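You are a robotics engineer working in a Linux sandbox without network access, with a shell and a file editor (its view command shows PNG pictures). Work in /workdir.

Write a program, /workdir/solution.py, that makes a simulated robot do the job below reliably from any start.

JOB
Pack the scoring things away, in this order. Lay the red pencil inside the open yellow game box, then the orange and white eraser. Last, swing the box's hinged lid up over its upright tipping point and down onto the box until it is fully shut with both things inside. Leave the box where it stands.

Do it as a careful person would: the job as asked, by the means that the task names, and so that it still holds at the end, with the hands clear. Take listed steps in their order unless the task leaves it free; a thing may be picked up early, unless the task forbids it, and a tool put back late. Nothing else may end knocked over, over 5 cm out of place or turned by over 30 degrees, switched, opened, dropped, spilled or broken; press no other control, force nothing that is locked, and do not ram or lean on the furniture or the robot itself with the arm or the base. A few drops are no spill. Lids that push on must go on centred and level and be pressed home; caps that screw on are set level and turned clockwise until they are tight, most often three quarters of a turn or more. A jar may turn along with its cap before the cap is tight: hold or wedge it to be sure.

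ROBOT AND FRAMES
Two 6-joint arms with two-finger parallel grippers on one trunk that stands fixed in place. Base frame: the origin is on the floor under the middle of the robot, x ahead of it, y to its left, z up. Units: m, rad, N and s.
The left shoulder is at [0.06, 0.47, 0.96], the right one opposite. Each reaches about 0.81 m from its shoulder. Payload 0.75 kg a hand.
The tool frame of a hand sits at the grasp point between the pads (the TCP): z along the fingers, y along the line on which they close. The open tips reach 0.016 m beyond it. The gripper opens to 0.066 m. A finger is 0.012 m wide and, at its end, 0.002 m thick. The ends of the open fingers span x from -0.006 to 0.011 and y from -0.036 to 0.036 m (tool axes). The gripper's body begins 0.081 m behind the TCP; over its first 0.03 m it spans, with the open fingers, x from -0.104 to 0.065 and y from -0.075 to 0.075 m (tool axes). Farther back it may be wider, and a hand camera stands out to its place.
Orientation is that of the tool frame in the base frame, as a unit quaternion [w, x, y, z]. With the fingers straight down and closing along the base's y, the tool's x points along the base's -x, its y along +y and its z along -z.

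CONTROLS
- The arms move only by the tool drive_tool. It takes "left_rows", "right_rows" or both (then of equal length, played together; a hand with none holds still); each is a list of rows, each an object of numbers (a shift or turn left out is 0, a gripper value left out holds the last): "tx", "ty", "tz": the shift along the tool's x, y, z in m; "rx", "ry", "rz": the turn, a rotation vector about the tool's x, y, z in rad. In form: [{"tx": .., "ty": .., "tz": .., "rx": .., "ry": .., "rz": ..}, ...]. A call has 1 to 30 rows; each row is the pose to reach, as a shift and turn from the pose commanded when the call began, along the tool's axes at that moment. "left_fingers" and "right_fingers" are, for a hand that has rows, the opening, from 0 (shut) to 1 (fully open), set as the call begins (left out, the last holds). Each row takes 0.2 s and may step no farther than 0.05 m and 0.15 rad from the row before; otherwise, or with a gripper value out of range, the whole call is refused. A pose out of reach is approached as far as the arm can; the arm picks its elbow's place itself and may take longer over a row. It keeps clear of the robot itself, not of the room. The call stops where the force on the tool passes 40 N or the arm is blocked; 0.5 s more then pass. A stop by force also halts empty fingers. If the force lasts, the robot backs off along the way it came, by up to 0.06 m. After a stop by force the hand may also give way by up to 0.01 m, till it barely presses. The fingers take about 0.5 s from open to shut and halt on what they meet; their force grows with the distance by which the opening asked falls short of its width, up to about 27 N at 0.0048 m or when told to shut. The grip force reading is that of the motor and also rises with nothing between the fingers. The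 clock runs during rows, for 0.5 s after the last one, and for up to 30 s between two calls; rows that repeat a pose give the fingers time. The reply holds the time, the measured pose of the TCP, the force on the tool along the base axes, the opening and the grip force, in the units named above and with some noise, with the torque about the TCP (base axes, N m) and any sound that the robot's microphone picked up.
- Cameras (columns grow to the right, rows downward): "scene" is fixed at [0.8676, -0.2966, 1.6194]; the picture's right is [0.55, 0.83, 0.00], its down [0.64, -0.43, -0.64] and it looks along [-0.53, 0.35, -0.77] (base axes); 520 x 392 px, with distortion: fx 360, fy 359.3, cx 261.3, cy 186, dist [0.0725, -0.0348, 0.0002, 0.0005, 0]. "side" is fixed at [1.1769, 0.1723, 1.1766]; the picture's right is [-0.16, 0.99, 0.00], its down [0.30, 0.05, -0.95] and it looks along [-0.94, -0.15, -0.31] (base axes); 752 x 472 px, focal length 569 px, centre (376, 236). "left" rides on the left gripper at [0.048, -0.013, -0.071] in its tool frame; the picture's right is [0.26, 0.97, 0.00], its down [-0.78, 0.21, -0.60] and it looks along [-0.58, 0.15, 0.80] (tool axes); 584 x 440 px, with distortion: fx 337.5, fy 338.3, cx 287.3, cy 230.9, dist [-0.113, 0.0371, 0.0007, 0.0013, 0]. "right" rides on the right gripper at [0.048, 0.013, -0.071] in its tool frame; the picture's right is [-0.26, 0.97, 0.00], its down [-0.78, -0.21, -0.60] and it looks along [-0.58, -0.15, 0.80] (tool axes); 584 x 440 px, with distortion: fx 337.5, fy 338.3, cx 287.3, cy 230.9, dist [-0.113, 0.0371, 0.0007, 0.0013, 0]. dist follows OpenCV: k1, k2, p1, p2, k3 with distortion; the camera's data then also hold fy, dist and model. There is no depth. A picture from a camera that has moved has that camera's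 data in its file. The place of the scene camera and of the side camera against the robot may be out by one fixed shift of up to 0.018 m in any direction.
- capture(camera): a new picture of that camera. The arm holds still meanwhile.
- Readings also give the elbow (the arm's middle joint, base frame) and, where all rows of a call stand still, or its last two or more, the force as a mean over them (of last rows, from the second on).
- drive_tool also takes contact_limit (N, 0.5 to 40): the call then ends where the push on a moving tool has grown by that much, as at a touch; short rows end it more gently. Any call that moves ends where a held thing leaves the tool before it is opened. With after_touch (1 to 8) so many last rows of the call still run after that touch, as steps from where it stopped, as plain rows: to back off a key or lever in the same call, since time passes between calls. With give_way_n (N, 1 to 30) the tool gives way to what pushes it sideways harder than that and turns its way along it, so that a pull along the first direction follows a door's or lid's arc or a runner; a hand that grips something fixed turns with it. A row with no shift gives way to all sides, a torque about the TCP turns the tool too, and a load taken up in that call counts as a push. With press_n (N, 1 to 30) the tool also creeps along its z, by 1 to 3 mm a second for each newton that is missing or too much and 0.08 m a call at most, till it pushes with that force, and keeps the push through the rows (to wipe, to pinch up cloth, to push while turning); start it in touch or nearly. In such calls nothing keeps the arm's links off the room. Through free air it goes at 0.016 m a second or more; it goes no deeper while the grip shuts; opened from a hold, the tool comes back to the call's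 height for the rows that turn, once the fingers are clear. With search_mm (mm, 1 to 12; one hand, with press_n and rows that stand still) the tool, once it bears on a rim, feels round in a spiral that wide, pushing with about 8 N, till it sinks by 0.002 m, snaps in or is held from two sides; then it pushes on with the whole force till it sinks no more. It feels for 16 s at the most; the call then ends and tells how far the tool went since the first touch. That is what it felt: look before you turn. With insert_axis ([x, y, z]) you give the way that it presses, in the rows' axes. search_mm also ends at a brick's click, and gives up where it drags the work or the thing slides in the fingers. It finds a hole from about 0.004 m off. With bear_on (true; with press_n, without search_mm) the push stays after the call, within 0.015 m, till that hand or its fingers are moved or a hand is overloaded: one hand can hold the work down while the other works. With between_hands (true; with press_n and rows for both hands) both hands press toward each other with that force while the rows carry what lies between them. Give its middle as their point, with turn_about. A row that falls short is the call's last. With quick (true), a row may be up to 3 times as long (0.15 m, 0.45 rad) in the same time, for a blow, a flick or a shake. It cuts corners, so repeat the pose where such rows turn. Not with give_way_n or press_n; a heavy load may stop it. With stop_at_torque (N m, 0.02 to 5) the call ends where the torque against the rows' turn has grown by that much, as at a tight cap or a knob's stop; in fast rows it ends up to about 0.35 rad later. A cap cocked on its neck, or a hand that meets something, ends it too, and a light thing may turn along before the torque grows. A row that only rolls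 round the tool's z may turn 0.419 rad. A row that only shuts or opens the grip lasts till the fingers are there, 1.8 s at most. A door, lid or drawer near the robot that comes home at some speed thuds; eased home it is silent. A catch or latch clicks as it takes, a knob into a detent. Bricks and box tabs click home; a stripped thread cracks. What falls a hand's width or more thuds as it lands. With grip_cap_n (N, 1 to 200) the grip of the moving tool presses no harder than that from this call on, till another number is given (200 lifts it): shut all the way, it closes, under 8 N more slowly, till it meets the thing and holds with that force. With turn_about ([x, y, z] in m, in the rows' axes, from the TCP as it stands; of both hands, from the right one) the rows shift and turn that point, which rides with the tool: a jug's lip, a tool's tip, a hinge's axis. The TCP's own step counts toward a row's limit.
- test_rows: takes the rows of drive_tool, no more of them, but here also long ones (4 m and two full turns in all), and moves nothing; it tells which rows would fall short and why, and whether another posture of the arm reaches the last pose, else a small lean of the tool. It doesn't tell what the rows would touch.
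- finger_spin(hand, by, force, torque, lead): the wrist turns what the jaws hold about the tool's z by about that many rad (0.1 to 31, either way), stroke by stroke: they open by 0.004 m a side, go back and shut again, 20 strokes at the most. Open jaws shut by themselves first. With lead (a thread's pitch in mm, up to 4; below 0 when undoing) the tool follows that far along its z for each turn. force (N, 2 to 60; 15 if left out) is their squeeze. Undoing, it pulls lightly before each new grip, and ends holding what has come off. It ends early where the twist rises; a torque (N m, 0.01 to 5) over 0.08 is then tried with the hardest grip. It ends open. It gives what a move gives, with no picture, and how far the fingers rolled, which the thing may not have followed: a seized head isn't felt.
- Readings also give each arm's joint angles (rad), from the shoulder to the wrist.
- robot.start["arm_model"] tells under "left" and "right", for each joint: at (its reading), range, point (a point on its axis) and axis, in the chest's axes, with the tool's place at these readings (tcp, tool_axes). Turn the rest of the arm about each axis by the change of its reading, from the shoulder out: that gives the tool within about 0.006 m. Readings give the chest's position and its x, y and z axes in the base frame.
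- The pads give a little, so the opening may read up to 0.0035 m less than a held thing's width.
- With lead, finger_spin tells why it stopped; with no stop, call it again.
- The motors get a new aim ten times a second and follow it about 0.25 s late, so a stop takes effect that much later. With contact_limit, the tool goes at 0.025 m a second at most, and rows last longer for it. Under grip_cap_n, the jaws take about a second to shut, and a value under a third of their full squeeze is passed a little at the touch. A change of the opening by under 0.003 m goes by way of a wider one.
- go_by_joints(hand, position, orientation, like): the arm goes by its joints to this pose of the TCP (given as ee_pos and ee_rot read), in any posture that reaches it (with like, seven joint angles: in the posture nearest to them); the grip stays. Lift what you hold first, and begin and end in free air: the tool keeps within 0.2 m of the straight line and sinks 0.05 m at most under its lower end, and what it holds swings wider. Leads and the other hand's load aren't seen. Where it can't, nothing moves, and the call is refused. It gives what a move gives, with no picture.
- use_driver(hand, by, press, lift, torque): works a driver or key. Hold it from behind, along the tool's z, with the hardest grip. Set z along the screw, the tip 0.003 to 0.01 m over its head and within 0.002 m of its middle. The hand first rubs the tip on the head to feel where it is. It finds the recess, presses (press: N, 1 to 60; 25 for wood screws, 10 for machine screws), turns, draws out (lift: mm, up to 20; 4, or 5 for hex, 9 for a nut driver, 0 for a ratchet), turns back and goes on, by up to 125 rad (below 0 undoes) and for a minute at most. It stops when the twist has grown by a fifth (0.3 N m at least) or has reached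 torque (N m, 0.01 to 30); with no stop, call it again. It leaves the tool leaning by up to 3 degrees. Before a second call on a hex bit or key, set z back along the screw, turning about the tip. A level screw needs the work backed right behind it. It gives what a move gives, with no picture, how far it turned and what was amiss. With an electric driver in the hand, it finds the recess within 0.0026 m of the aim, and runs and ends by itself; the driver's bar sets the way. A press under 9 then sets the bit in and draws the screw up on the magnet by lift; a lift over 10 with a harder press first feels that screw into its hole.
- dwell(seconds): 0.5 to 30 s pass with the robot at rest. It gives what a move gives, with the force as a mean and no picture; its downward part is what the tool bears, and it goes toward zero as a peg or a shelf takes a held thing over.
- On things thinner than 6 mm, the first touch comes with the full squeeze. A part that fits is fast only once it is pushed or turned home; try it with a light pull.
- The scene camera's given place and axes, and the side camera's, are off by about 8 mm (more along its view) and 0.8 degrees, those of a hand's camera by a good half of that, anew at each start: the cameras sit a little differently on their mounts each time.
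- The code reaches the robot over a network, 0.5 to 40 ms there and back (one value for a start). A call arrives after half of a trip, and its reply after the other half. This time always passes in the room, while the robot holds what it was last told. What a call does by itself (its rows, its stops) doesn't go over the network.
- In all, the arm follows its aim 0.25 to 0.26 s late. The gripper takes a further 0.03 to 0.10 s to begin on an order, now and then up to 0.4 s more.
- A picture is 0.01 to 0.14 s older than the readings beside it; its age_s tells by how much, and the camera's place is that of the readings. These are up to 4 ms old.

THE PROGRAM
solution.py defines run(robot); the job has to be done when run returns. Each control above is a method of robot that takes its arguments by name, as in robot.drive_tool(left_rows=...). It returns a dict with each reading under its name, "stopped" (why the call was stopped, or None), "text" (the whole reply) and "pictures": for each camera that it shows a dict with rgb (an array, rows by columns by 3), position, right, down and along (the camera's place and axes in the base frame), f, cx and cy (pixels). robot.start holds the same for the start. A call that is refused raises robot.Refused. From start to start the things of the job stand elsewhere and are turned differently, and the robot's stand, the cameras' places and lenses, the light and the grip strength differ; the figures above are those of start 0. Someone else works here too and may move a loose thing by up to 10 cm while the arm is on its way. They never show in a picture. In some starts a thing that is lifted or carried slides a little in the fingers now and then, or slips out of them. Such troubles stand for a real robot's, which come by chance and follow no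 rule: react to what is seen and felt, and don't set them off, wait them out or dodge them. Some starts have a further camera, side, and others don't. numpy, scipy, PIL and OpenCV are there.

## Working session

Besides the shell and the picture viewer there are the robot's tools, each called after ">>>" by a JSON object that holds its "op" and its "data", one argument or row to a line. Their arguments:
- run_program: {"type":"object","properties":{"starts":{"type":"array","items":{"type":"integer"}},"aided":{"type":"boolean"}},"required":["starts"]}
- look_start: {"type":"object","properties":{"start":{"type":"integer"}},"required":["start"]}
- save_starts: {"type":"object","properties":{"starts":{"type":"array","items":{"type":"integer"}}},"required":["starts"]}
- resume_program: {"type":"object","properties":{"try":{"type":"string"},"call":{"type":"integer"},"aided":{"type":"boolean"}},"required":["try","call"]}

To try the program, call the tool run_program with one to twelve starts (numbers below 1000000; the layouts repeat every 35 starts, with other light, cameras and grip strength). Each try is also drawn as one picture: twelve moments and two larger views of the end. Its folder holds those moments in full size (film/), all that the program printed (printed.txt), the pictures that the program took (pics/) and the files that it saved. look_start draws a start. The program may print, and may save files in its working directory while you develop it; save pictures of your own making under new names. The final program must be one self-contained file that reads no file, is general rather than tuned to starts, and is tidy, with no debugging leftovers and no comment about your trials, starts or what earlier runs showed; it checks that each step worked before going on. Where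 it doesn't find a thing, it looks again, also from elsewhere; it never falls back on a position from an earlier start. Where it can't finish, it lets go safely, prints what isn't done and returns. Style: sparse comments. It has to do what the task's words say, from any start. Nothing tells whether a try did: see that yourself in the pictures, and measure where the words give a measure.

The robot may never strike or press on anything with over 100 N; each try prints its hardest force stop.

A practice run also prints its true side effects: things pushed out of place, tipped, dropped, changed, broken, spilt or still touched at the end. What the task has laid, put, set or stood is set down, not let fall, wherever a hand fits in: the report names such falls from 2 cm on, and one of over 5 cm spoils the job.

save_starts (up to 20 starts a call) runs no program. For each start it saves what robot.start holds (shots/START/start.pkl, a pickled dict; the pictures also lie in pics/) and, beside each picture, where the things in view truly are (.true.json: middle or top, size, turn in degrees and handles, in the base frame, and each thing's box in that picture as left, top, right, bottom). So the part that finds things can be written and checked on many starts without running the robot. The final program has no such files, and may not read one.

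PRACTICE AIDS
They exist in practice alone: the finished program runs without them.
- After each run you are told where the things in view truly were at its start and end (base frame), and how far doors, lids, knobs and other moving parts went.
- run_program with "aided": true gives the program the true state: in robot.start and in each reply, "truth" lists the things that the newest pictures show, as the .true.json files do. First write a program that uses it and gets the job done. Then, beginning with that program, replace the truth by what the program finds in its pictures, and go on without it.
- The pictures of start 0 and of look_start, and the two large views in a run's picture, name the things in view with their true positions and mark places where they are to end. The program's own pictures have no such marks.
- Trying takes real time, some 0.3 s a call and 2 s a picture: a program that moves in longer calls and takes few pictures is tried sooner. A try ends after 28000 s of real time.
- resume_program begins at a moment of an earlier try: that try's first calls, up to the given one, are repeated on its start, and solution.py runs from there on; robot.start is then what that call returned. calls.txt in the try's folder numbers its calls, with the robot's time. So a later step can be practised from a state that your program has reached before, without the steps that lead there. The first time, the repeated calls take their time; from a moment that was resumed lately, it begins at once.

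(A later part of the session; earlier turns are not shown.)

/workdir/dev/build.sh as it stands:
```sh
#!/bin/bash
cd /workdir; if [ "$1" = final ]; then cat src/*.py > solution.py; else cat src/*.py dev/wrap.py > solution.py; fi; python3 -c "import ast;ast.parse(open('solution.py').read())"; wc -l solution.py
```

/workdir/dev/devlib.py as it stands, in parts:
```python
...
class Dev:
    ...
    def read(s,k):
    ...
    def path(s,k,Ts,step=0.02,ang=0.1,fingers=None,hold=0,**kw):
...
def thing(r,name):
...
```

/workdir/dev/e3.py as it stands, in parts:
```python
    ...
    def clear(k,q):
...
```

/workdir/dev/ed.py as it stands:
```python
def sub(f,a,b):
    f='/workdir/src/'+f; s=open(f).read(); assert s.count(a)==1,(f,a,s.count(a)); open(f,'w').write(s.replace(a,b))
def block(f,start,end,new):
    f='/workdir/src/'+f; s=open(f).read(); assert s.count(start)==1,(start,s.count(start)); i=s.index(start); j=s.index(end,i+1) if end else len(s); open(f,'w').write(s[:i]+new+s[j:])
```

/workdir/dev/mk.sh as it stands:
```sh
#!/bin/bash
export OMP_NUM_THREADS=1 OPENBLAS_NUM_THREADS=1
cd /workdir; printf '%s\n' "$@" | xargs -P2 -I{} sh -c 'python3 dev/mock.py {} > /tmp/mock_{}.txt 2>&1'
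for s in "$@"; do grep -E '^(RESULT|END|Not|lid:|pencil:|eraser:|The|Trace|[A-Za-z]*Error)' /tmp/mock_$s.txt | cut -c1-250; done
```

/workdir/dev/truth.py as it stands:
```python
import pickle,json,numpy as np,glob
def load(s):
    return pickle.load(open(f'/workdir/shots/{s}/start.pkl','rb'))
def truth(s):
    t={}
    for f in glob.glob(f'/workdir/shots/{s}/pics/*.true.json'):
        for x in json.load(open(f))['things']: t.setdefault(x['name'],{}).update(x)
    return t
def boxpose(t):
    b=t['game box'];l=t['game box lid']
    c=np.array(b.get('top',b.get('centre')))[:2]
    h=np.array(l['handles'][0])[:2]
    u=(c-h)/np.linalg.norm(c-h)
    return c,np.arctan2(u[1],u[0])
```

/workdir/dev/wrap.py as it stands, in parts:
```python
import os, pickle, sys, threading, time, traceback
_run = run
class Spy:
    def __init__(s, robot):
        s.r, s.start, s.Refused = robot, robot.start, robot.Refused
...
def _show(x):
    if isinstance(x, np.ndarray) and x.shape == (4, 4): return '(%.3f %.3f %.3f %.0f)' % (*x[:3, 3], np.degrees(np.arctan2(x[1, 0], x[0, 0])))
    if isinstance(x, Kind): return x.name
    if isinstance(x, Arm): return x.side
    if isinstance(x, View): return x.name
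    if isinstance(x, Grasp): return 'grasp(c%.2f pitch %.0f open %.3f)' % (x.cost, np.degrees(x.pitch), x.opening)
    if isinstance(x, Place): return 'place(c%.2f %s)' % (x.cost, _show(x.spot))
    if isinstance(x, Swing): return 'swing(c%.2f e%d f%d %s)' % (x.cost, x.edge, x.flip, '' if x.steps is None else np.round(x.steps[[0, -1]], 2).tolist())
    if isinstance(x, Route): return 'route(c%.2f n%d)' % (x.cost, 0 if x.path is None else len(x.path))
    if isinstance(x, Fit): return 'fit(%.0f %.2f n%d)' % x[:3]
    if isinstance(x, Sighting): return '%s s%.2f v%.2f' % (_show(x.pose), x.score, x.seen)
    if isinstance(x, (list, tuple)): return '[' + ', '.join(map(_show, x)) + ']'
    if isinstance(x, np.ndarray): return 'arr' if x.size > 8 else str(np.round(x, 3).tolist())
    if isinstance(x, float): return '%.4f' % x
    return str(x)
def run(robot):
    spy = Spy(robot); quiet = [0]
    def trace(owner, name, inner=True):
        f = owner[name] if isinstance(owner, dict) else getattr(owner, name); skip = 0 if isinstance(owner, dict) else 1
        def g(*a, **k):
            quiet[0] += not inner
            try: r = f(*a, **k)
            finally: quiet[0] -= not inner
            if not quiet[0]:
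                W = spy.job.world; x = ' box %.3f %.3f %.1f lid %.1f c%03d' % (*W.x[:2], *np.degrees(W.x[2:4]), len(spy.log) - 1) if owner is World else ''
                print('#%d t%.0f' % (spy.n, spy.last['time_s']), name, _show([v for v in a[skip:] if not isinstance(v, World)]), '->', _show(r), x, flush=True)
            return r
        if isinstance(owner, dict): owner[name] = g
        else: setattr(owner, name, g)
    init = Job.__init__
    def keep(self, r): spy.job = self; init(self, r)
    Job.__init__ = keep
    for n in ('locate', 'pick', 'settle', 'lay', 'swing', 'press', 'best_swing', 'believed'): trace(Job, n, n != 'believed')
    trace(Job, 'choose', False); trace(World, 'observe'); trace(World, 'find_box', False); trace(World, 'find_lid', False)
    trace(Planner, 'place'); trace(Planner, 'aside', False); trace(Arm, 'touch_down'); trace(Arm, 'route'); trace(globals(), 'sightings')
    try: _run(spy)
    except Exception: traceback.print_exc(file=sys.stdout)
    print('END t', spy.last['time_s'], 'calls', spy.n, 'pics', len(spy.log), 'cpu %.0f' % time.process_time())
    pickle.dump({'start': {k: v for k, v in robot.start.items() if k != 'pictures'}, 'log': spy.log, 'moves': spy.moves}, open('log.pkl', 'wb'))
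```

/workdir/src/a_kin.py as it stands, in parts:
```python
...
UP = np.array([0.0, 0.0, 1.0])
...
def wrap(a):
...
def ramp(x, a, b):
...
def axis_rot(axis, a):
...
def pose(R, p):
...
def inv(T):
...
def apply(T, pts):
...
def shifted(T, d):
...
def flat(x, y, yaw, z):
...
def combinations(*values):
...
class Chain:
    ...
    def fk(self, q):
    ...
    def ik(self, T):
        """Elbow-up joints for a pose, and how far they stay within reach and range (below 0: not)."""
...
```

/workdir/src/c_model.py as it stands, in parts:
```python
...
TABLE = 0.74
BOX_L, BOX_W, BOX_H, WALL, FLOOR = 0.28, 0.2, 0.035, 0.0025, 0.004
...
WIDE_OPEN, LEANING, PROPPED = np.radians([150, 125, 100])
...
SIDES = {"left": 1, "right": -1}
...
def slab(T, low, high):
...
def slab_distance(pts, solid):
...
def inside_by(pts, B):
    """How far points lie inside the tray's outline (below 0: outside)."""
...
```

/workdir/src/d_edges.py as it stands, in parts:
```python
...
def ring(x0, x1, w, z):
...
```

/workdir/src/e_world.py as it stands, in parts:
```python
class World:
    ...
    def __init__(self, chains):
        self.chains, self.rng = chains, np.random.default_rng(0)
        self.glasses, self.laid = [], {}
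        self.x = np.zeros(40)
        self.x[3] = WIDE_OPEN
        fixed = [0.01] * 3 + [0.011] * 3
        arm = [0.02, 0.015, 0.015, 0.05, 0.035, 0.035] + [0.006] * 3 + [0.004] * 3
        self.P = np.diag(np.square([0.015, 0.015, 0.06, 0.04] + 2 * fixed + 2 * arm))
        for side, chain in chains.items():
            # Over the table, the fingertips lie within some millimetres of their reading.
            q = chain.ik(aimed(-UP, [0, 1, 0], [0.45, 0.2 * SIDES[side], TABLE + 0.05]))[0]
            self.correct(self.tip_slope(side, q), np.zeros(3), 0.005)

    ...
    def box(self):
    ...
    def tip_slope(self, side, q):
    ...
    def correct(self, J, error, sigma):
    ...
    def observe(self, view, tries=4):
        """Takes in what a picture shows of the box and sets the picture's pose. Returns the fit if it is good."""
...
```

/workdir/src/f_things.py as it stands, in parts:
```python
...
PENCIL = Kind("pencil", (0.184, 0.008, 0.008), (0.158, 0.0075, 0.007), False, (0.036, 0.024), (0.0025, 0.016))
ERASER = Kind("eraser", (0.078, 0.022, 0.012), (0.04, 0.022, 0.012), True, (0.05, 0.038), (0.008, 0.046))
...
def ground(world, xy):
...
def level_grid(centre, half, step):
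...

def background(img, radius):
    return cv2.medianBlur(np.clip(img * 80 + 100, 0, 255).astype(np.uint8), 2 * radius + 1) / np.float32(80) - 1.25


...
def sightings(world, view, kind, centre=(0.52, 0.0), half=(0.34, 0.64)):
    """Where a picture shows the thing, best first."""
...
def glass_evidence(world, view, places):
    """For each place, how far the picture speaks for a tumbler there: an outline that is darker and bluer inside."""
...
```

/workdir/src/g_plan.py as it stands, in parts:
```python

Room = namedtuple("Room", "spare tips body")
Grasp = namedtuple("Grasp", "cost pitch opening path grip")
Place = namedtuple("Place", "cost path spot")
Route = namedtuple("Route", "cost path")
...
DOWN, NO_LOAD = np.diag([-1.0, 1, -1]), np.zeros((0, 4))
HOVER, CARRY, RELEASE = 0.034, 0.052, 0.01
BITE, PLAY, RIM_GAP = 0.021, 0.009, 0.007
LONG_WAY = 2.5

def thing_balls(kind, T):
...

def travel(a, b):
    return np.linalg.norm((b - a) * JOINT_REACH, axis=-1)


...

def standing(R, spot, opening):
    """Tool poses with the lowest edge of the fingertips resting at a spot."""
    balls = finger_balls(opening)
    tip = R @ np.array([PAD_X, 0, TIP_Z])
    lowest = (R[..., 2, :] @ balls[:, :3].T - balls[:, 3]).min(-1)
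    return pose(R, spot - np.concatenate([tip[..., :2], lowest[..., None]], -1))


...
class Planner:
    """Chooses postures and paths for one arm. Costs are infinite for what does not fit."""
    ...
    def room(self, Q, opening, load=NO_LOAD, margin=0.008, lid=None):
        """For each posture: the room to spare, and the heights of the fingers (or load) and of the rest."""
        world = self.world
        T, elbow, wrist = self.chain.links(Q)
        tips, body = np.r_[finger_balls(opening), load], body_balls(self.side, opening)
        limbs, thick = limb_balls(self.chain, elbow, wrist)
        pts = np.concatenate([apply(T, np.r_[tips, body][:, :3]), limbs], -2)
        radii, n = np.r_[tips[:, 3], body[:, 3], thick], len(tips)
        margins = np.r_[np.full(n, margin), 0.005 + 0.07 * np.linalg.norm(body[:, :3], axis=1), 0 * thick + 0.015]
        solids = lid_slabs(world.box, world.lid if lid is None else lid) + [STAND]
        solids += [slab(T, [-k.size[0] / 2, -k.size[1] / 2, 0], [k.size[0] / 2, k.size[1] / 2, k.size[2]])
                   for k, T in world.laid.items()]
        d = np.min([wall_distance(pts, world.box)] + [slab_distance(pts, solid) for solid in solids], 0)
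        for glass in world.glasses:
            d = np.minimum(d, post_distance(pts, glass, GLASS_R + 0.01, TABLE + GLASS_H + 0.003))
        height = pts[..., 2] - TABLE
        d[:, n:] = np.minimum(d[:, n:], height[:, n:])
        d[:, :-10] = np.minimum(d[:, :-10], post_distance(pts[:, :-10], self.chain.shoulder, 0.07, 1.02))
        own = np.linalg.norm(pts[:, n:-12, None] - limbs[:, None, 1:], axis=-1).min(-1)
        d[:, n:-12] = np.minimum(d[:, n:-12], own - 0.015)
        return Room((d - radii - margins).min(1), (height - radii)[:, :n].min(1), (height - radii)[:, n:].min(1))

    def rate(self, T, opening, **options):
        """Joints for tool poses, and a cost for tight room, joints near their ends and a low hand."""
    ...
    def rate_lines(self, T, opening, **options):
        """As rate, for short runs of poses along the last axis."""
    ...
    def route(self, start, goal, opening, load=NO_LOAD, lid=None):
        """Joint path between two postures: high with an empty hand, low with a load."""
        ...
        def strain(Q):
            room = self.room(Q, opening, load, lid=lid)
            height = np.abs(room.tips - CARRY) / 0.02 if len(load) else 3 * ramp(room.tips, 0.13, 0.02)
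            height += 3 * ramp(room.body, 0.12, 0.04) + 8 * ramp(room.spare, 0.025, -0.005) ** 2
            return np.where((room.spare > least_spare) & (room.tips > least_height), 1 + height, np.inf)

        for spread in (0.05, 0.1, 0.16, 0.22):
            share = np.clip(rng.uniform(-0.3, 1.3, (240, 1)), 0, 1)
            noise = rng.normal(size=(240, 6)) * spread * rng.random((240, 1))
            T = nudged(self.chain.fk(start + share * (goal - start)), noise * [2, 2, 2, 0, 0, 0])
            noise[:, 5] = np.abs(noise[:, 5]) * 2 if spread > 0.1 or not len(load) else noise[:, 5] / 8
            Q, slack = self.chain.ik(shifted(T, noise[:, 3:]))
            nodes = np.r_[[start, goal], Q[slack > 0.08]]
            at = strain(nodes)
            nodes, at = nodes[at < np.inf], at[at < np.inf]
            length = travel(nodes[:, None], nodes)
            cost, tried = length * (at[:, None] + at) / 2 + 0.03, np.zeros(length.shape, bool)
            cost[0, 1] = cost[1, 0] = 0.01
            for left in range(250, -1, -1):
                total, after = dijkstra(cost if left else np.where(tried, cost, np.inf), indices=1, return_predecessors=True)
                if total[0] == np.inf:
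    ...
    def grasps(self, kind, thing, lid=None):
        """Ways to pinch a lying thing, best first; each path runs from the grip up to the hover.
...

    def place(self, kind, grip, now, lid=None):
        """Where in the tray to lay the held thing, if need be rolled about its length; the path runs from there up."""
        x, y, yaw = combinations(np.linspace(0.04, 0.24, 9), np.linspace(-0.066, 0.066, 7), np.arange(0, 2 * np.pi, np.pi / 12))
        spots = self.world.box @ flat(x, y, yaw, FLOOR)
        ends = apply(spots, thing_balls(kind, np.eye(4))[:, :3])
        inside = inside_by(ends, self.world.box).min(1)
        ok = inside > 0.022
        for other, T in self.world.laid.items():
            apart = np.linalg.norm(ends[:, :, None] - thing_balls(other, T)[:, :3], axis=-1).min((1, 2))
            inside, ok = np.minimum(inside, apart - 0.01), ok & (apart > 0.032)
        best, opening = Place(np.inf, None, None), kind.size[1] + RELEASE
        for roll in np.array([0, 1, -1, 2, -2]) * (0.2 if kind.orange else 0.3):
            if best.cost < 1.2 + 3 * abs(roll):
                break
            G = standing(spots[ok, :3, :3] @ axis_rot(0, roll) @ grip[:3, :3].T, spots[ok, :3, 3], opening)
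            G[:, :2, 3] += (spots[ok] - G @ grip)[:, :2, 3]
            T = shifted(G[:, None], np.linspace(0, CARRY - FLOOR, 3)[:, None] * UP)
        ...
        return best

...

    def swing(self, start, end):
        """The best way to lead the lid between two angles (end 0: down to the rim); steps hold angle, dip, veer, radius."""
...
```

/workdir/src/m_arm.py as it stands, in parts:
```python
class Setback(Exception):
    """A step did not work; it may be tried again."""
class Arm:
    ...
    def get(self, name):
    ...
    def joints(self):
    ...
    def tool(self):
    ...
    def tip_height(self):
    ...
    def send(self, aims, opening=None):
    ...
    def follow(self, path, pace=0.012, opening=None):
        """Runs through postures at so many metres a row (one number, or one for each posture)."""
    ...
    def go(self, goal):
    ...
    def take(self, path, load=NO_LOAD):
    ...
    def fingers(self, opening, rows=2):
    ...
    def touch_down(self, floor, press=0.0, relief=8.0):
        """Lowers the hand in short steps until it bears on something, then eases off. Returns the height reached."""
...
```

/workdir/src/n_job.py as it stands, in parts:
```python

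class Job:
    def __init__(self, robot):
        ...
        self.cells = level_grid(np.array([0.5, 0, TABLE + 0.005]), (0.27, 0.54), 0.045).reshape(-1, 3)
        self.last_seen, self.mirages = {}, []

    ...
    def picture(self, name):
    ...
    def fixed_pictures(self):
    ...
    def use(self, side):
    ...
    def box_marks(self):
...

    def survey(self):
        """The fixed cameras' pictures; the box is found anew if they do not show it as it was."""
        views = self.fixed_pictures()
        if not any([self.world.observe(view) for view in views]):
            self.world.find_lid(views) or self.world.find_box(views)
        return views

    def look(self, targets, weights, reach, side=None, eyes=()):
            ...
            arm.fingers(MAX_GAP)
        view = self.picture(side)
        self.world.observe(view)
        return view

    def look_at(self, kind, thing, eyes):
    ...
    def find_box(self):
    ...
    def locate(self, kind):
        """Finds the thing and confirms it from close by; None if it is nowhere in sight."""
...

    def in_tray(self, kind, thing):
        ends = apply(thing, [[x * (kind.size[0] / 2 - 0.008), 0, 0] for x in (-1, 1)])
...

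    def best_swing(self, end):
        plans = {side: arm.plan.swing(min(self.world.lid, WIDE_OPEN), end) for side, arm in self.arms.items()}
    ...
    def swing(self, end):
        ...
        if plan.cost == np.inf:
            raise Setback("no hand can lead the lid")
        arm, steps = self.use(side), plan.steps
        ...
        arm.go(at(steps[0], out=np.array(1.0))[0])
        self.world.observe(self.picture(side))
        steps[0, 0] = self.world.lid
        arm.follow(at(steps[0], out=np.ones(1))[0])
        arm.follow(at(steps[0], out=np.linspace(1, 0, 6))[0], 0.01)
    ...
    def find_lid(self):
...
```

```bash
cd /workdir; python3 - <<'E'
exec(open('dev/ed.py').read())
open('src/f_things.py','a').write('''

def note_glasses(world, view):
    """Adds a picture to the evidence; a fixed camera counts once."""
    new = glass_evidence(world, view, GLASS_PLACES).astype(np.float32)
    new = (2 * cv2.dilate(new, np.ones((3, 3))) + new) / 3
    key = len(world.evidence) if view.name in SIDES else view.name
    old = world.evidence.get(key, new)
    world.evidence[key] = np.where(np.abs(new) > np.abs(old), new, old)
    total, world.glasses = sum(world.evidence.values()), []
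    while total.max() > world.glass_bar:
        world.glasses.append(GLASS_PLACES.reshape(-1, 3)[total.argmax()])
        total[np.linalg.norm(GLASS_PLACES - world.glasses[-1], axis=-1) < 0.09] = 0
''')
sub('f_things.py','def background(','GLASS_PLACES = level_grid(np.array([0.57, 0, TABLE]), (0.27, 0.6), 0.009)\n\n\ndef background(')
sub('e_world.py',"self.glasses, self.laid = [], {}","self.glasses, self.evidence, self.glass_bar, self.laid = [], {}, 0.45, {}")
sub('g_plan.py','Grasp = namedtuple("Grasp", "cost pitch opening path grip")','Grasp = namedtuple("Grasp", "cost pitch opening path grip place", defaults=[None] * 5)')
sub('g_plan.py','Place = namedtuple("Place", "cost path spot")','Place = namedtuple("Place", "cost path spot", defaults=[None] * 2)')
sub('g_plan.py','def standing(','''def distance_to(pts, kind, T):
    """Least distance of each set of points from a thing that lies at T."""
    size = np.array(kind.size)
    return slab_distance(pts, slab(T, size * [-0.5, -0.5, 0], size * [0.5, 0.5, 1])).min(-1)


def standing(''')
block('g_plan.py','    def place(self','    def swing(','''    def tray_places(self, kind, grip, roll=0.0, lid=None):
        """Spots in the tray for a thing held so and rolled about its length, with the paths up from them and their costs."""
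        x, y, yaw = combinations(np.linspace(0.04, 0.24, 9), np.linspace(-0.066, 0.066, 7), np.arange(0, 2 * np.pi, np.pi / 12))
        spots = self.world.box @ flat(x, y, yaw, FLOOR)
        pts = apply(spots, thing_balls(kind, np.eye(4))[:, :3])
        free = np.min([inside_by(pts, self.world.box).min(1)]
                      + [distance_to(pts, other, T) - 0.006 for other, T in self.world.laid.items()], 0)
        spots, free, opening = spots[free > 0.022], free[free > 0.022], kind.size[1] + RELEASE
        G = standing(spots[:, :3, :3] @ axis_rot(0, roll) @ grip[:3, :3].T, spots[:, :3, 3], opening)
        G[:, :2, 3] += (spots - G @ grip)[:, :2, 3]
        T = shifted(G[:, None], np.linspace(0, CARRY - FLOOR, 3)[:, None] * UP)
        Q, cost = self.rate_lines(T, opening, load=thing_balls(kind, grip), lid=lid)
        return spots, Q, cost + 1.5 * ramp(free, 0.05, 0.02) + 2 * abs(roll)

    def crowding(self, kind, spots, later):
        """How much harder the thing, at each spot, makes it for this arm to lay a later one."""
        options = [self.tray_places(later, inv(standing(axis_rot(1, pitch) @ DOWN, np.zeros(3), 0)), lid=WIDE_OPEN)
                   for pitch in (0.45, -0.45)]
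        places, cost = options[0][0], np.minimum(options[0][2], options[1][2])
        if cost.min() == np.inf:
            return 0
        pts = apply(places[cost < np.inf], thing_balls(later, np.eye(4))[:, :3])
        extra = cost[cost < np.inf] - cost.min()
        return np.array([extra[distance_to(pts, kind, T) > 0.04].min(initial=2.5) for T in spots])

    def place(self, kind, grip, now, lid=None, later=None):
        """Where in the tray to lay the held thing, leaving room for a later one; the path runs from there up."""
        best, crowding = Place(np.inf), None
        for roll in np.array([0, 1, -1, 2, -2]) * (0.2 if kind.orange else 0.3):
            if best.cost < 1.2 + 3 * abs(roll):
                break
            spots, Q, cost = self.tray_places(kind, grip, roll, lid)
            if crowding is None:
                crowding = sum(Planner(self.world, side).crowding(kind, spots, later) for side in SIDES if later)
            cost += travel(now, Q[:, -1]) + 0.7 * crowding
            if cost.min(initial=np.inf) < best.cost:
                best = Place(cost.min(), Q[cost.argmin()], spots[cost.argmin()])
        return best

    def table_places(self, kind, grip, origin, now):
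        """Spots on the table round the held thing's origin, with the paths up from them and their costs."""
        world, steps = self.world, np.arange(-0.27, 0.28, 0.03)
        x, y, yaw = combinations(origin[0] + steps, origin[1] + steps, np.arange(0, 2 * np.pi, np.pi / 6))
        spots = flat(x, y, yaw, TABLE)
        # However the table's edge runs, a spot lies no nearer to it than the box or the origin does.
        known = np.r_[apply(world.box, [edge[0] for edge in ring(0, BOX_L, BOX_W / 2, 0)]), [origin]]
        inward = axis_rot(2, np.linspace(-0.8, 0.8, 9))[:, :, 0].T
        ok = (spots[:, :3, 3] @ inward > (known @ inward).min(0) - 0.005).all(1)
        ok &= inside_by(apply(spots, thing_balls(kind, np.eye(4))[:, :3]), world.box).max(1) < -0.025
        spots = spots[ok]
        T = shifted((spots @ inv(grip))[:, None], np.linspace(0, CARRY, 3)[:, None] * UP)
        Q, cost = self.rate_lines(T, kind.size[1] + RELEASE, load=thing_balls(kind, grip))
        return spots, Q, cost + 6 * np.linalg.norm(spots[:, :3, 3] - origin, axis=1) + travel(now, Q[:, -1])

    def aside(self, kind, grip, origin, now):
        """A spot on the table from where one of the arms can take the held thing to the wide open box."""
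        spots, Q, cost = self.table_places(kind, grip, origin, now)
        spots, Q, cost = spots[cost < np.inf], Q[cost < np.inf], cost[cost < np.inf]
        planners, best = [Planner(self.world, side) for side in SIDES], Place(np.inf)
        if not len(spots):
            return best
        upright = [standing(spots[:, :3, :3] @ axis_rot(2, back) @ DOWN, spots[:, :3, 3], 0) for back in (0, np.pi)]
        rank = cost + np.min([p.rate(T, kind.openings[0], margin=0.02, lid=WIDE_OPEN)[1] for p in planners for T in upright], 0).clip(0, 3)
        for _ in range(10):
            i = rank.argmin()
            if rank[i] + 1 >= best.cost:
                break
            total = cost[i] + min(p.transfer(kind, spots[i], now, WIDE_OPEN).cost for p in planners)
            if total < best.cost and self.route(now, Q[i, -1], kind.size[1], thing_balls(kind, grip)).cost < LONG_WAY:
                best = Place(total, Q[i], spots[i])
            rank += 1.5 * (np.linalg.norm(spots[:, :3, 3] - spots[i, :3, 3], axis=1) < 0.05)
            rank[i] = np.inf
        return best

    def distinct_grasps(self, kind, thing, lid):
        """The best grasp of each pitch, best first."""
        return sorted({g.pitch: g for g in self.grasps(kind, thing, lid)[::-1]}.values(), key=lambda g: g.cost)

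    def transfer(self, kind, thing, now, lid):
        """The best grasp that also lets this arm lay the thing in the tray; its cost counts both."""
        best = Grasp(np.inf)
        for grasp in self.distinct_grasps(kind, thing, lid):
            if grasp.cost < best.cost - 0.6:
                place = self.place(kind, grasp.grip, grasp.path[-1], lid)
                cost = grasp.cost + place.cost + 0.3 * travel(now, grasp.path[-1])
                if cost < best.cost:
                    best = grasp._replace(cost=cost, place=place)
        if best.place and lid < LEANING:
            load = thing_balls(kind, best.grip)
            if self.route(best.path[-1], best.place.path[-1], kind.size[1], load, lid).cost > LONG_WAY:
                return Grasp(np.inf)
        return best

    def detour(self, kind, thing):
        """A grasp by which this arm can set the thing aside for a second go."""
        for grasp in self.distinct_grasps(kind, thing, None)[:4]:
            place = self.aside(kind, grasp.grip, thing[:3, 3], grasp.path[-1])
            if place.cost < np.inf:
                return grasp._replace(cost=grasp.cost + place.cost, place=place)
        return Grasp(np.inf)

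''')
sub('g_plan.py',"LONG_WAY = 2.5","LONG_WAY = 2.2")
sub('g_plan.py','''def distance_to(pts, kind, T):
    """Least distance of each set of points from a thing that lies at T."""
    size = np.array(kind.size)
    return slab_distance(pts, slab(T, size * [-0.5, -0.5, 0], size * [0.5, 0.5, 1])).min(-1)


''','')
sub('g_plan.py','def travel(','''def thing_slab(kind, T):
    return slab(T, np.multiply(kind.size, [-0.5, -0.5, 0]), np.multiply(kind.size, [0.5, 0.5, 1]))


def travel(''')
sub('g_plan.py','distance_to(pts, other, T) - 0.006','slab_distance(pts, thing_slab(other, T)).min(1) - 0.006')
sub('g_plan.py','extra[distance_to(pts, kind, T) > 0.04]','extra[slab_distance(pts, thing_slab(kind, T)).min(1) > 0.04]')
sub('g_plan.py','''        solids += [slab(T, [-k.size[0] / 2, -k.size[1] / 2, 0], [k.size[0] / 2, k.size[1] / 2, k.size[2]])
                   for k, T in world.laid.items()]
''','''        solids += [thing_slab(kind, T) for kind, T in world.laid.items()]
''')
E
```

```text
(no output)
```

```bash
cd /workdir; python3 - <<'E'
exec(open('dev/ed.py').read())
sub('n_job.py',"self.last_seen, self.mirages = {}, []","self.last_seen, self.mirages, self.held = {}, [], None")
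sub('n_job.py','''    def survey(self):
        """The fixed cameras' pictures; the box is found anew if they do not show it as it was."""
        views = self.fixed_pictures()
        if not any([self.world.observe(view) for view in views]):
            self.world.find_lid(views) or self.world.find_box(views)
        return views
''','''    def take_in(self, view):
        fit = self.world.observe(view)
        note_glasses(self.world, view)
        return fit

    def survey(self):
        """The fixed cameras' pictures; the box is found anew if they do not show it as it was."""
        views = self.fixed_pictures()
        if not any([self.take_in(view) for view in views]):
            self.world.find_lid(views) or self.world.find_box(views)
        return views

    def box_moved(self):
        before = self.box_marks()
        self.survey()
        return np.linalg.norm(self.box_marks() - before, axis=1).mean() > 0.015

    def hemmed_in(self, text):
        """A setback for want of room; faint signs of a glass count for less after it."""
        self.world.glass_bar = min(self.world.glass_bar + 0.25, 1.2)
        return Setback(text)
''')
sub('n_job.py','''        view = self.picture(side)
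        self.world.observe(view)
        return view
''','''        view = self.picture(side)
        self.take_in(view)
        return view
''')
block('n_job.py','    def in_tray(','    def best_swing(','''    def depth_in_tray(self, kind, thing):
        ends = apply(thing, [[x * (kind.size[0] / 2 - 0.008), 0, 0] for x in (-1, 1)])
        return inside_by(ends, self.world.box).min()

    def other_rest(self):
        return PROPPED if self.world.lid > LEANING else WIDE_OPEN

    def choose(self, kind, thing, swings):
        """The next move's cost, side and grasp; with no grasp, the lid has to be swung to its other rest first."""
        lid, other, effort = self.world.lid, self.other_rest(), 1.8 * (1 + swings)
        ways = [(0, True, lambda arm: arm.plan.transfer(kind, thing, arm.joints(), lid))]
        if self.depth_in_tray(kind, thing) < 0 or lid < LEANING:
            ways += [(effort, False, lambda arm: arm.plan.transfer(kind, thing, arm.joints(), other))]
        if self.depth_in_tray(kind, thing) < 0:
            ways += [(3, True, lambda arm: arm.plan.detour(kind, thing)),
                     (effort + 6, False, lambda arm: (arm.plan.grasps(kind, thing, other) + [Grasp(np.inf)])[0])]
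        best = np.inf, None, None
        for extra, at_once, plan in ways:
            for side, arm in self.arms.items():
                if extra * 1.6 < best[0]:
                    grasp = plan(arm)
                    if grasp.cost + extra < best[0]:
                        best = grasp.cost + extra, side, grasp if at_once else None
        return best

    def pick(self, arm, kind, thing, grasp):
        """Pinches the thing after a last look from just above it, and lifts it."""
        arm.fingers(grasp.opening, 1)
        arm.go(grasp.path[-1])
        view = self.picture(arm.side)
        self.take_in(view)
        near = sightings(self.world, view, kind, thing[:3, 3], (0.17, 0.17))
        if not near:
            self.mirages.append((kind, thing))
            raise Setback(f"the {kind.name} is not under the hand")
        self.last_seen[kind] = near[0].pose
        D = inv(thing) @ near[0].pose
        along, across, turn = D[0, 3], D[1, 3], wrap(2 * np.arctan2(D[1, 0], D[0, 0])) / 2
        if abs(along) > 0.035 or abs(across) > 0.022 or abs(turn) > 0.4:
            raise Setback(f"the {kind.name} has moved")
        line = thing @ flat(along if kind.orange else 0, across, turn, 0) @ inv(thing) @ arm.chain.fk(grasp.path)
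        (path,), (cost,) = arm.plan.rate_lines(line[None], grasp.opening, margin=0.002)
        if cost == np.inf or arm.plan.room(grasp.place.path, kind.size[1], thing_balls(kind, grasp.grip)).spare.min() < -0.008:
            raise Setback(f"there is too little room for the {kind.name}")
        arm.follow(path[-1:])
        arm.follow(path[:0:-1], 0.008)
        self.settle(arm, thing[2, 3])
        arm.fingers(0, 4)
        if not kind.held[0] < arm.get("opening") < kind.held[1]:
            arm.fingers(grasp.opening)
            raise Setback(f"the fingers missed the {kind.name}")
        self.held = Held(arm, kind, grasp.grip, Place(0, path, near[0].pose))
        arm.follow(path[1:], 0.008)

    def settle(self, arm, floor):
        height = arm.touch_down(floor)
        if abs(height - floor) < 0.007:
            self.world.correct(self.world.tip_slope(arm.side, arm.joints())[2:], np.array([floor - height]), 0.002)
        return height - floor

    def lay(self, planned):
        """Takes the held thing to the tray, or to the planned spot outside, and sets it down. Returns whether it is the tray."""
        arm, kind, grip, _ = self.held
        if inside_by(planned.spot[:3, 3], self.world.box) < 0:
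            self.carry(planned)
            self.set_down(planned)
            return False
        for _ in range(3):
            place = arm.plan.place(kind, grip, arm.joints(), later=ERASER if kind is PENCIL else None)
            if place.cost == np.inf or (self.world.lid < LEANING and arm.route(place.path[-1], thing_balls(kind, grip)).cost > LONG_WAY):
                place = planned
            if place is None:
                break
            self.carry(place)
            if not self.box_moved():
                self.set_down(place)
                return True
            planned = None
        raise Setback("the box has moved")

    def check_hold(self):
        arm, kind, grip, _ = self.held
        if arm.get("opening") < kind.held[0]:
            T, self.held = arm.tool() @ grip, None
            self.last_seen[kind] = flat(*T[:2, 3], np.arctan2(T[1, 0], T[0, 0]), ground(self.world, T[:2, 3]))
            raise Setback(f"the {kind.name} slipped out")

    def carry(self, place):
        self.check_hold()
        arm, load = self.held.arm, thing_balls(self.held.kind, self.held.grip)
        arm.take(arm.route(place.path[-1], load).path, load)
        self.check_hold()

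    def set_down(self, place):
        arm = self.held.arm
        arm.line(shifted(arm.chain.fk(place.path[0]), 0.013 * UP), 0.01)
        self.check_hold()
        self.last_seen[self.held.kind] = place.spot
        self.release(place.spot[2, 3])

    def release(self, floor):
        arm = self.held.arm
        arm.touch_down(floor, relief=20)
        self.check_hold()
        self.held, lift = None, abs(arm.tool()[2, 1]) * RELEASE / 2
        arm.send([shifted(arm.aim, lift * UP)] * 3, arm.get("opening") + RELEASE + 0.002)
        self.rise(arm)

    def rise(self, arm):
        """Lifts the fingers clear of the table, straight up or back along themselves."""
        T, height = arm.tool(), TABLE + HOVER + 0.01 - arm.tip_height()
        if height > 0.005:
            ends = [shifted(T, height * way) for way in (UP, T[:3, 2] / min(T[2, 2], -0.5))]
            spare = arm.plan.room(arm.chain.ik(np.array(ends))[0], arm.get("opening")).spare
            arm.line(ends[int(spare[1] > spare[0] + 0.003 and spare[0] < 0.01)])

    def put_back(self):
        self.check_hold()
        self.rise(self.held.arm)
        origin = self.held.origin
        self.carry(origin)
        self.set_down(origin)

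    def put_down_here(self):
        arm = self.held.arm
        arm.line(shifted(arm.tool(), -0.005 * UP), 0.004)
        self.release(ground(self.world, arm.tool()[:3, 3]))

    def recover(self):
        """Sets down what a hand holds and draws the fingers up."""
        for remedy in (self.put_back, self.put_down_here):
            if self.held:
                attempt(remedy)
        for arm in self.arms.values():
            attempt(self.rise, arm)

    def pack(self, kind):
        """Lays the thing in the tray and sees it lie there. One that fell in, or lies at a wall, is laid anew if it can be."""
        laid, searches, swings = False, 0, 0
        for left in range(16, -1, -1):
            try:
                thing = self.locate(kind)
                if thing is None:
                    searches += 1
                    self.mirages.clear()
                    if searches == 3:
                        break
                    self.swing(self.other_rest())
                    continue
                depth = self.depth_in_tray(kind, thing)
                settled = (laid and depth > 0.012) or (left < 4 and depth > 0)
                cost, side, grasp = (np.inf, None, None) if settled else self.choose(kind, thing, swings)
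                if cost == np.inf and depth > -0.002:
                    self.world.laid[kind] = thing
                    return
                if cost == np.inf:
                    raise self.hemmed_in(f"no hand can get at the {kind.name}")
                if grasp is None:
                    swings += 1
                    self.swing(self.other_rest())
                elif left:
                    self.pick(self.use(side), kind, thing, grasp)
                    laid, swings = False, 0
                    laid = self.lay(grasp.place)
            except Setback as trouble:
                print(f"{kind.name}: {trouble}")
                self.recover()
                if self.held:
                    break
        raise Setback(f"the {kind.name} is not in the box")

''')
sub('n_job.py','class Job:','''Held = namedtuple("Held", "arm kind grip origin")


def attempt(step, *args):
    try:
        step(*args)
    except Setback as trouble:
        print(trouble)


class Job:''')
sub('n_job.py','raise Setback("no hand can lead the lid")','raise self.hemmed_in("no hand can lead the lid")')
sub('n_job.py','''        self.world.observe(self.picture(side))
        steps[0, 0] = self.world.lid
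''','''        if not self.take_in(self.picture(side)) and self.box_moved():
            raise Setback("the box has moved")
        steps[0, 0] = self.world.lid
''')
s=open('dev/wrap.py').read()
s=s.replace("for n in ('locate', 'pick', 'settle', 'lay', 'swing', 'press', 'best_swing', 'believed')","for n in ('locate', 'pick', 'settle', 'lay', 'swing', 'press', 'best_swing', 'believed', 'box_moved')")
s=s.replace("return 'grasp(c%.2f pitch %.0f open %.3f)' % (x.cost, np.degrees(x.pitch), x.opening)","return 'grasp(c%.2f pitch %.0f open %.3f %s)' % (x.cost, np.degrees(x.pitch), x.opening, _show(x.place))")
s=s.replace("' box %.3f %.3f %.1f lid %.1f c%03d' % (*W.x[:2], *np.degrees(W.x[2:4]), len(spy.log) - 1)","' box %.3f %.3f %.1f lid %.1f c%03d g%s' % (*W.x[:2], *np.degrees(W.x[2:4]), len(spy.log) - 1, [np.round(g[:2], 2).tolist() for g in W.glasses])")
s=s.replace("    spy = Spy(robot); quiet = [0]\n","    spy = Spy(robot); quiet = [0]\n    if NO_SIDE(robot.start): spy.start = dict(robot.start, pictures={k: v for k, v in robot.start['pictures'].items() if k != 'side'})\n    print('cameras', list(robot.start['pictures']), list(spy.start['pictures']))\n")
s=s.replace("_run = run\n","_run = run\nNO_SIDE = lambda st: int(st['pictures']['scene']['rgb'].sum()) % 2 == 0\n")
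open('dev/wrap.py','w').write(s)
E
dev/build.sh; python3 -c "
import sys; sys.path.insert(0,'dev')
from truth import *
print([s for s in range(40) if 'side' not in load(s)['pictures']])"; time dev/mk.sh 10 33 20 13
```

```text
1613 solution.py
[]
END t 187.40000000000015 calls 115 pics 15 cpu 20
RESULT 10 lid 0.6 {'pencil': 0.035, 'eraser': 0.032} {'slack': 0.1181, 'tipwall': -0.0002, 'body': 0.0249, 'load': 0.001, '-carry': -0.1278, '-drop': 0.0006, '-over': 0.004}
END t 341.8999999999996 calls 207 pics 38 cpu 59
RESULT 33 lid 0.0 {'pencil': 0.044, 'eraser': 0.047} {'slack': 0.1566, 'tipwall': 0.0029, 'body': 0.0066, 'load': 0.0031, '-carry': -0.0602, '-drop': -0.004, '-over': 0.004}
END t 332.0 calls 210 pics 38 cpu 55
RESULT 20 lid 0.6 {'pencil': 0.047, 'eraser': 0.047} {'slack': 0.0357, 'tipwall': -0.0006, 'body': 0.0172, '-over': 0.004, 'load': 0.0032, '-carry': -0.0812, '-drop': -0.0038}
END t 344.69999999999993 calls 198 pics 27 cpu 37
RESULT 13 lid 0.0 {'pencil': 0.047, 'eraser': 0.061} {'slack': 0.1624, 'tipwall': 0.0029, 'body': 0.0111, '-over': 0.004, 'load': 0.0082, '-carry': -0.0545, '-drop': -0.0013}
real	1m37.653s
user	2m48.325s
sys	0m3.234s
```

```bash
cd /workdir; grep -v "observe\|believed" /tmp/mock_10.txt | cut -c1-230 | head -40; grep -v "observe\|believed\|route" /tmp/mock_33.txt | cut -c1-200 | head -40
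```

```text
cameras ['scene', 'right', 'left', 'side'] ['scene', 'right', 'left']
#3 t7 find_box [[scene]] -> True  box 0.518 -0.168 71.3 lid 148.6 c000 g[]
#4 t7 route [[0.452, -0.182, 2.19, 0.775, 1.022, 0.697]] -> route(c0.50 n60) 
#6 t10 locate [pencil] -> (0.324 -0.169 0.740 84) 
#6 t10 choose [pencil, (0.324 -0.169 0.740 84), 0] -> [1.8350, right, grasp(c1.84 pitch -30 open 0.036 place(c1.04 (0.545 -0.025 0.744 56)))] 
#7 t10 route [[0.976, 0.744, 1.453, -0.24, 1.418, 2.746]] -> route(c0.87 n84) 
#9 t16 sightings [right, pencil, [0.324, -0.169, 0.74], [0.1700, 0.1700]] -> [(0.325 -0.178 0.740 82) s0.72 v0.74, (0.325 -0.172 0.740 82) s0.52 v0.57] 
#19 t26 touch_down [0.7400] -> 0.7425 
#19 t26 settle [right, 0.7400] -> 0.0025 
#21 t29 pick [right, pencil, (0.324 -0.169 0.740 84), grasp(c1.84 pitch -30 open 0.036 place(c1.04 (0.545 -0.025 0.744 56)))] -> None 
#21 t29 place [pencil, (0.003 0.000 0.018 180), [0.967, 0.761, 1.442, -0.233, 1.426, 2.759]] -> place(c2.17 (0.579 -0.063 0.744 41)) 
#21 t29 route [[0.656, 0.926, 1.022, 0.05, 0.673, -0.094], arr] -> route(c1.21 n78) 
#24 t38 box_moved [] -> False 
#35 t49 touch_down [0.7440] -> 0.7438 
#37 t51 lay [place(c1.04 (0.545 -0.025 0.744 56))] -> True 
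#37 t51 route [[0.829, 0.721, 0.95, -0.495, 1.08, -2.089]] -> route(c0.47 n36) 
#40 t59 locate [pencil] -> (0.567 -0.068 0.744 42) 
#40 t59 route [[-0.3, -0.34, 1.585, 0.0, 1.6, 0.0]] -> route(c0.84 n102) 
#43 t67 route [[-0.055, 0.791, 0.729, -0.701, 1.33, -2.341]] -> route(c0.69 n84) 
#45 t72 locate [eraser] -> (0.678 0.252 0.740 90) 
#45 t72 choose [eraser, (0.678 0.252 0.740 90), 0] -> [4.8355, left, grasp(c4.84 pitch 30 open 0.057 place(c2.15 (0.568 0.045 0.744 116)))] 
#46 t73 route [[-0.217, 1.018, 0.902, -0.491, 0.872, -1.789]] -> route(c0.36 n24) 
#48 t75 sightings [left, eraser, [0.678, 0.252, 0.74], [0.1700, 0.1700]] -> [(0.679 0.255 0.740 -94) s0.98 v1.00] 
#59 t86 touch_down [0.7400] -> 0.7400 
#59 t86 settle [left, 0.7400] -> -0.0000 
#61 t89 pick [left, eraser, (0.678 0.252 0.740 90), grasp(c4.84 pitch 30 open 0.057 place(c2.15 (0.568 0.045 0.744 116)))] -> None 
#61 t89 place [eraser, (-0.001 0.001 0.022 -180), [-0.201, 1.058, 0.84, -0.497, 0.937, -1.721]] -> place(c2.17 (0.568 0.045 0.744 116)) 
#61 t89 route [[-0.668, 0.911, 1.06, -0.14, 0.635, -2.56], arr] -> route(c1.16 n45) 
#63 t95 box_moved [] -> False 
#74 t105 touch_down [0.7440] -> 0.7435 
#76 t108 lay [place(c2.15 (0.568 0.045 0.744 116))] -> True 
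#76 t108 route [[-0.646, 0.69, 0.773, -0.211, 1.142, -2.381]] -> route(c0.33 n24) 
#79 t111 locate [eraser] -> (0.565 0.048 0.744 -82) 
#79 t111 best_swing [0] -> [right, swing(c1.07 e1 f-1 [[2.6, 0.35, -0.24, 0.2], [0.13, 0.63, 0.49, 0.2]])] 
#79 t111 best_swing [0] -> [right, swing(c1.07 e1 f-1 [[2.6, 0.35, -0.24, 0.2], [0.13, 0.63, 0.49, 0.2]])] 
#79 t111 route [[0.3, -0.34, 1.585, 0.0, 1.6, 0.0]] -> route(c0.79 n97) 
#80 t116 route [[-0.109, -0.341, 2.002, 0.755, 1.588, 0.01]] -> route(c0.24 n28) 
#82 t118 best_swing [0] -> [right, swing(c1.08 e1 f-1 [[2.61, 0.35, -0.24, 0.2], [0.13, 0.63, 0.49, 0.2]])] 
#83 t119 route [[1.19, 0.355, 2.219, -1.225, 1.376, 0.426]] -> route(c0.90 n106) 
#95 t151 find_lid [[scene]] -> True  box 0.522 -0.167 71.6 lid -4.4 c013 g[]
cameras ['scene', 'right', 'left', 'side'] ['scene', 'right', 'left', 'side']
#4 t6 find_box [[scene, side]] -> True  box 0.421 0.101 283.3 lid 150.2 c001 g[]
#8 t9 locate [pencil] -> (0.487 -0.333 0.740 99) 
#8 t9 choose [pencil, (0.487 -0.333 0.740 99), 0] -> [0.9412, right, grasp(c0.94 pitch 10 open 0.036 place(c0.61 (0.412 -0.043 0.744 -77)))] 
#11 t13 sightings [right, pencil, [0.487, -0.333, 0.74], [0.1700, 0.1700]] -> [(0.487 -0.330 0.740 99) s0.77 v0.78, (0.479 -0.284 0.740 99) s0.45 v0.45] 
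#22 t24 touch_down [0.7400] -> 0.7403 
#22 t24 settle [right, 0.7400] -> 0.0003 
#24 t27 pick [right, pencil, (0.487 -0.333 0.740 99), grasp(c0.94 pitch 10 open 0.036 place(c0.61 (0.412 -0.043 0.744 -77)))] -> None 
#24 t27 place [pencil, (0.002 -0.000 0.017 -180), [0.222, 0.586, 1.688, 0.215, 0.878, 1.497]] -> place(c0.64 (0.412 -0.043 0.744 -77)) 
#27 t32 box_moved [] -> False 
#38 t43 touch_down [0.7440] -> 0.7441 
#40 t46 lay [place(c0.61 (0.412 -0.043 0.744 -77))] -> True 
#43 t49 locate [pencil] -> (0.411 -0.046 0.744 104) 
#49 t61 locate [eraser] -> (0.408 0.166 0.740 -76) 
#49 t61 choose [eraser, (0.408 0.166 0.740 -76), 0] -> [8.5150, left, None] 
#49 t61 best_swing [1.7453] -> [left, swing(c0.79 e-1 f-1 [[2.62, 0.49, -0.24, 0.24], [1.75, 0.49, 0.24, 0.2]])] 
#51 t68 best_swing [1.7453] -> [left, swing(c0.79 e-1 f-1 [[2.62, 0.49, -0.24, 0.24], [1.75, 0.49, 0.24, 0.2]])] 
#63 t90 find_lid [[scene, side]] -> True  box 0.424 0.106 283.2 lid 150.2 c015 g[]
#63 t90 swing [1.7453] -> None 
#66 t96 locate [eraser] -> (0.408 0.172 0.740 98) 
#66 t96 choose [eraser, (0.408 0.172 0.740 98), 1] -> [10.1899, left, None] 
#66 t96 best_swing [1.7453] -> [left, swing(c0.79 e-1 f-1 [[2.62, 0.49, -0.24, 0.24], [1.75, 0.49, 0.24, 0.2]])] 
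#68 t101 best_swing [1.7453] -> [left, swing(c0.79 e-1 f-1 [[2.62, 0.49, -0.24, 0.24], [1.75, 0.49, 0.24, 0.2]])] 
#80 t124 find_lid [[scene, side]] -> True  box 0.424 0.106 283.2 lid 99.7 c020 g[]
#80 t124 swing [1.7453] -> None 
#83 t128 locate [eraser] -> (0.406 0.174 0.740 100) 
#83 t128 choose [eraser, (0.406 0.174 0.740 100), 2] -> [6.8394, left, grasp(c3.84 pitch 20 open 0.050 place(c3.26 (0.556 0.324 0.740 -120)))] 
#87 t141 sightings [left, eraser, [0.406, 0.174, 0.74], [0.1700, 0.1700]] -> [(0.406 0.174 0.740 102) s0.99 v1.00] 
#97 t151 touch_down [0.7400] -> 0.7409 
#97 t151 settle [left, 0.7400] -> 0.0009 
#99 t154 pick [left, eraser, (0.406 0.174 0.740 100), grasp(c3.84 pitch 20 open 0.050 place(c3.26 (0.556 0.324 0.740 -120)))] -> None 
#113 t180 touch_down [0.7400] -> 0.7406 
#115 t183 lay [place(c3.26 (0.556 0.324 0.740 -120))] -> False 
#118 t186 locate [eraser] -> (0.547 0.338 0.740 -122) 
#118 t186 choose [eraser, (0.547 0.338 0.740 -122), 0] -> [3.1514, left, None] 
#118 t186 best_swing [2.6180] -> [left, swing(c0.77 e-1 f-1 [[1.74, 0.49, 0.24, 0.2], [2.62, 0.49, -0.24, 0.24]])] 
#121 t195 best_swing [2.6180] -> [left, swing(c0.77 e-1 f-1 [[1.74, 0.49, 0.24, 0.2], [2.62, 0.49, -0.24, 0.24]])] 
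#133 t217 find_lid [[scene, side]] -> True  box 0.425 0.106 283.2 lid 150.3 c027 g[]
#133 t217 swing [2.6180] -> None 
#136 t224 locate [eraser] -> (0.547 0.338 0.740 -122) 
```

```bash
cd /workdir; python3 - <<'E'
exec(open('dev/ed.py').read())
sub('g_plan.py','Room = namedtuple("Room", "spare tips body")','Room = namedtuple("Room", "spare tips body load")')
sub('g_plan.py','''the room to spare, and the heights of the fingers (or load) and of the rest."""''','''the room to spare, the least heights of the fingers (or load) and of the rest, the load's mean height."""''')
sub('g_plan.py','''        return Room((d - radii - margins).min(1), (height - radii)[:, :n].min(1), (height - radii)[:, n:].min(1))
''','''        height -= radii
        return Room((d - radii - margins).min(1), height[:, :n].min(1), height[:, n:].min(1),
                    height[:, n - max(len(load), 1):n].mean(1))
''')
sub('g_plan.py','''height = np.abs(room.tips - CARRY) / 0.02 if len(load)''','''height = (np.abs(room.tips - CARRY) + room.load - room.tips) / 0.02 if len(load)''')
sub('g_plan.py','''            Q, slack = self.chain.ik(shifted(T, noise[:, 3:]))
''','''            if len(load):
                T[::2] = levelled(T[::2], self.chain.fk(goal))
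            Q, slack = self.chain.ik(shifted(T, noise[:, 3:]))
''')
sub('g_plan.py','def standing(','''def levelled(T, like):
    """The nearest poses that differ from the given one only by a level shift and a turn about the vertical."""
    M = T[:, :3, :3] @ like[:3, :3].T
    yaw = np.arctan2(M[:, 1, 0] - M[:, 0, 1], M[:, 0, 0] + M[:, 1, 1])
    return flat(T[:, 0, 3], T[:, 1, 3], yaw, like[2, 3]) @ pose(like[:3, :3], np.zeros(3))


def standing(''')
E
dev/build.sh; time dev/mk.sh 10 19 22 25 29 7; grep "route.*arr\]" /tmp/mock_{10,19,22,25,29,7}.txt | sed 's/route \[\[.*arr\]//'
```

```text
1624 solution.py
END t 195.6000000000002 calls 117 pics 15 cpu 20
RESULT 10 lid 0.6 {'pencil': 0.035, 'eraser': 0.032} {'slack': 0.1163, 'tipwall': -0.0004, 'body': 0.0246, 'load': 0.0104, '-carry': -0.0694, '-drop': 0.0006, '-over': 0.008}
END t 212.80000000000018 calls 137 pics 25 cpu 34
RESULT 19 lid 0.0 {'pencil': 0.012, 'eraser': 0.058} {'slack': 0.1715, 'tipwall': 0.0013, 'body': 0.0189, 'load': 0.0058, '-carry': -0.0871, '-drop': -0.0014, '-over': 0.004}
END t 170.10000000000016 calls 118 pics 21 cpu 25
RESULT 22 lid 0.0 {'pencil': 0.048, 'eraser': 0.051} {'slack': 0.0893, 'tipwall': 0.0033, 'body': 0.0162, 'load': 0.0128, '-carry': -0.0631, '-drop': -0.0018, '-over': 0.008}
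END t 246.30000000000013 calls 146 pics 21 cpu 27
RESULT 25 lid 0.0 {'pencil': 0.042, 'eraser': 0.047} {'slack': 0.1098, 'tipwall': 0.0014, 'body': 0.0132, 'load': 0.0125, '-carry': -0.0608, '-drop': -0.0031, '-over': 0.004}
Not done: the lid (the lid is not shut).
END t 347.49999999999994 calls 167 pics 26 cpu 36
RESULT 29 lid 150.0 {'pencil': 0.043, 'eraser': 0.052} {'slack': 0.0894, 'tipwall': 0.0052, 'body': 0.0129, 'load': 0.0091, '-carry': -0.0535, '-drop': -0.0001, '-over': 0.004}
Not done: the lid (the lid is not shut).
END t 474.70000000000016 calls 236 pics 39 cpu 56
RESULT 7 lid 150.0 {'pencil': 0.045, 'eraser': 0.045} {'slack': 0.092, 'tipwall': 0.0082, 'body': 0.014, 'load': 0.0125, '-carry': -0.0534, '-drop': -0.0038, '-over': 0.004}
/tmp/mock_10.txt:#21 t29  -> route(c1.38 n86) 
/tmp/mock_10.txt:#62 t90  -> route(c0.88 n44) 
/tmp/mock_19.txt:#25 t30  -> route(c1.28 n66) 
/tmp/mock_19.txt:#68 t88  -> route(c0.58 n44) 
/tmp/mock_22.txt:#24 t27  -> route(c1.39 n67) 
/tmp/mock_22.txt:#66 t83  -> route(c0.54 n34) 
/tmp/mock_25.txt:#24 t28  -> route(c1.10 n46) 
/tmp/mock_25.txt:#65 t85  -> route(c0.43 n29) 
/tmp/mock_29.txt:#22 t27  -> route(c1.72 n71) 
/tmp/mock_29.txt:#63 t86  -> route(c0.92 n70) 
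/tmp/mock_7.txt:#22 t25  -> route(c1.14 n87) 
/tmp/mock_7.txt:#86 t135  -> route(c0.37 n36) 
/tmp/mock_7.txt:#135 t211  -> route(c0.79 n60) 
real	1m58.502s
user	3m14.525s
sys	0m4.374s
```

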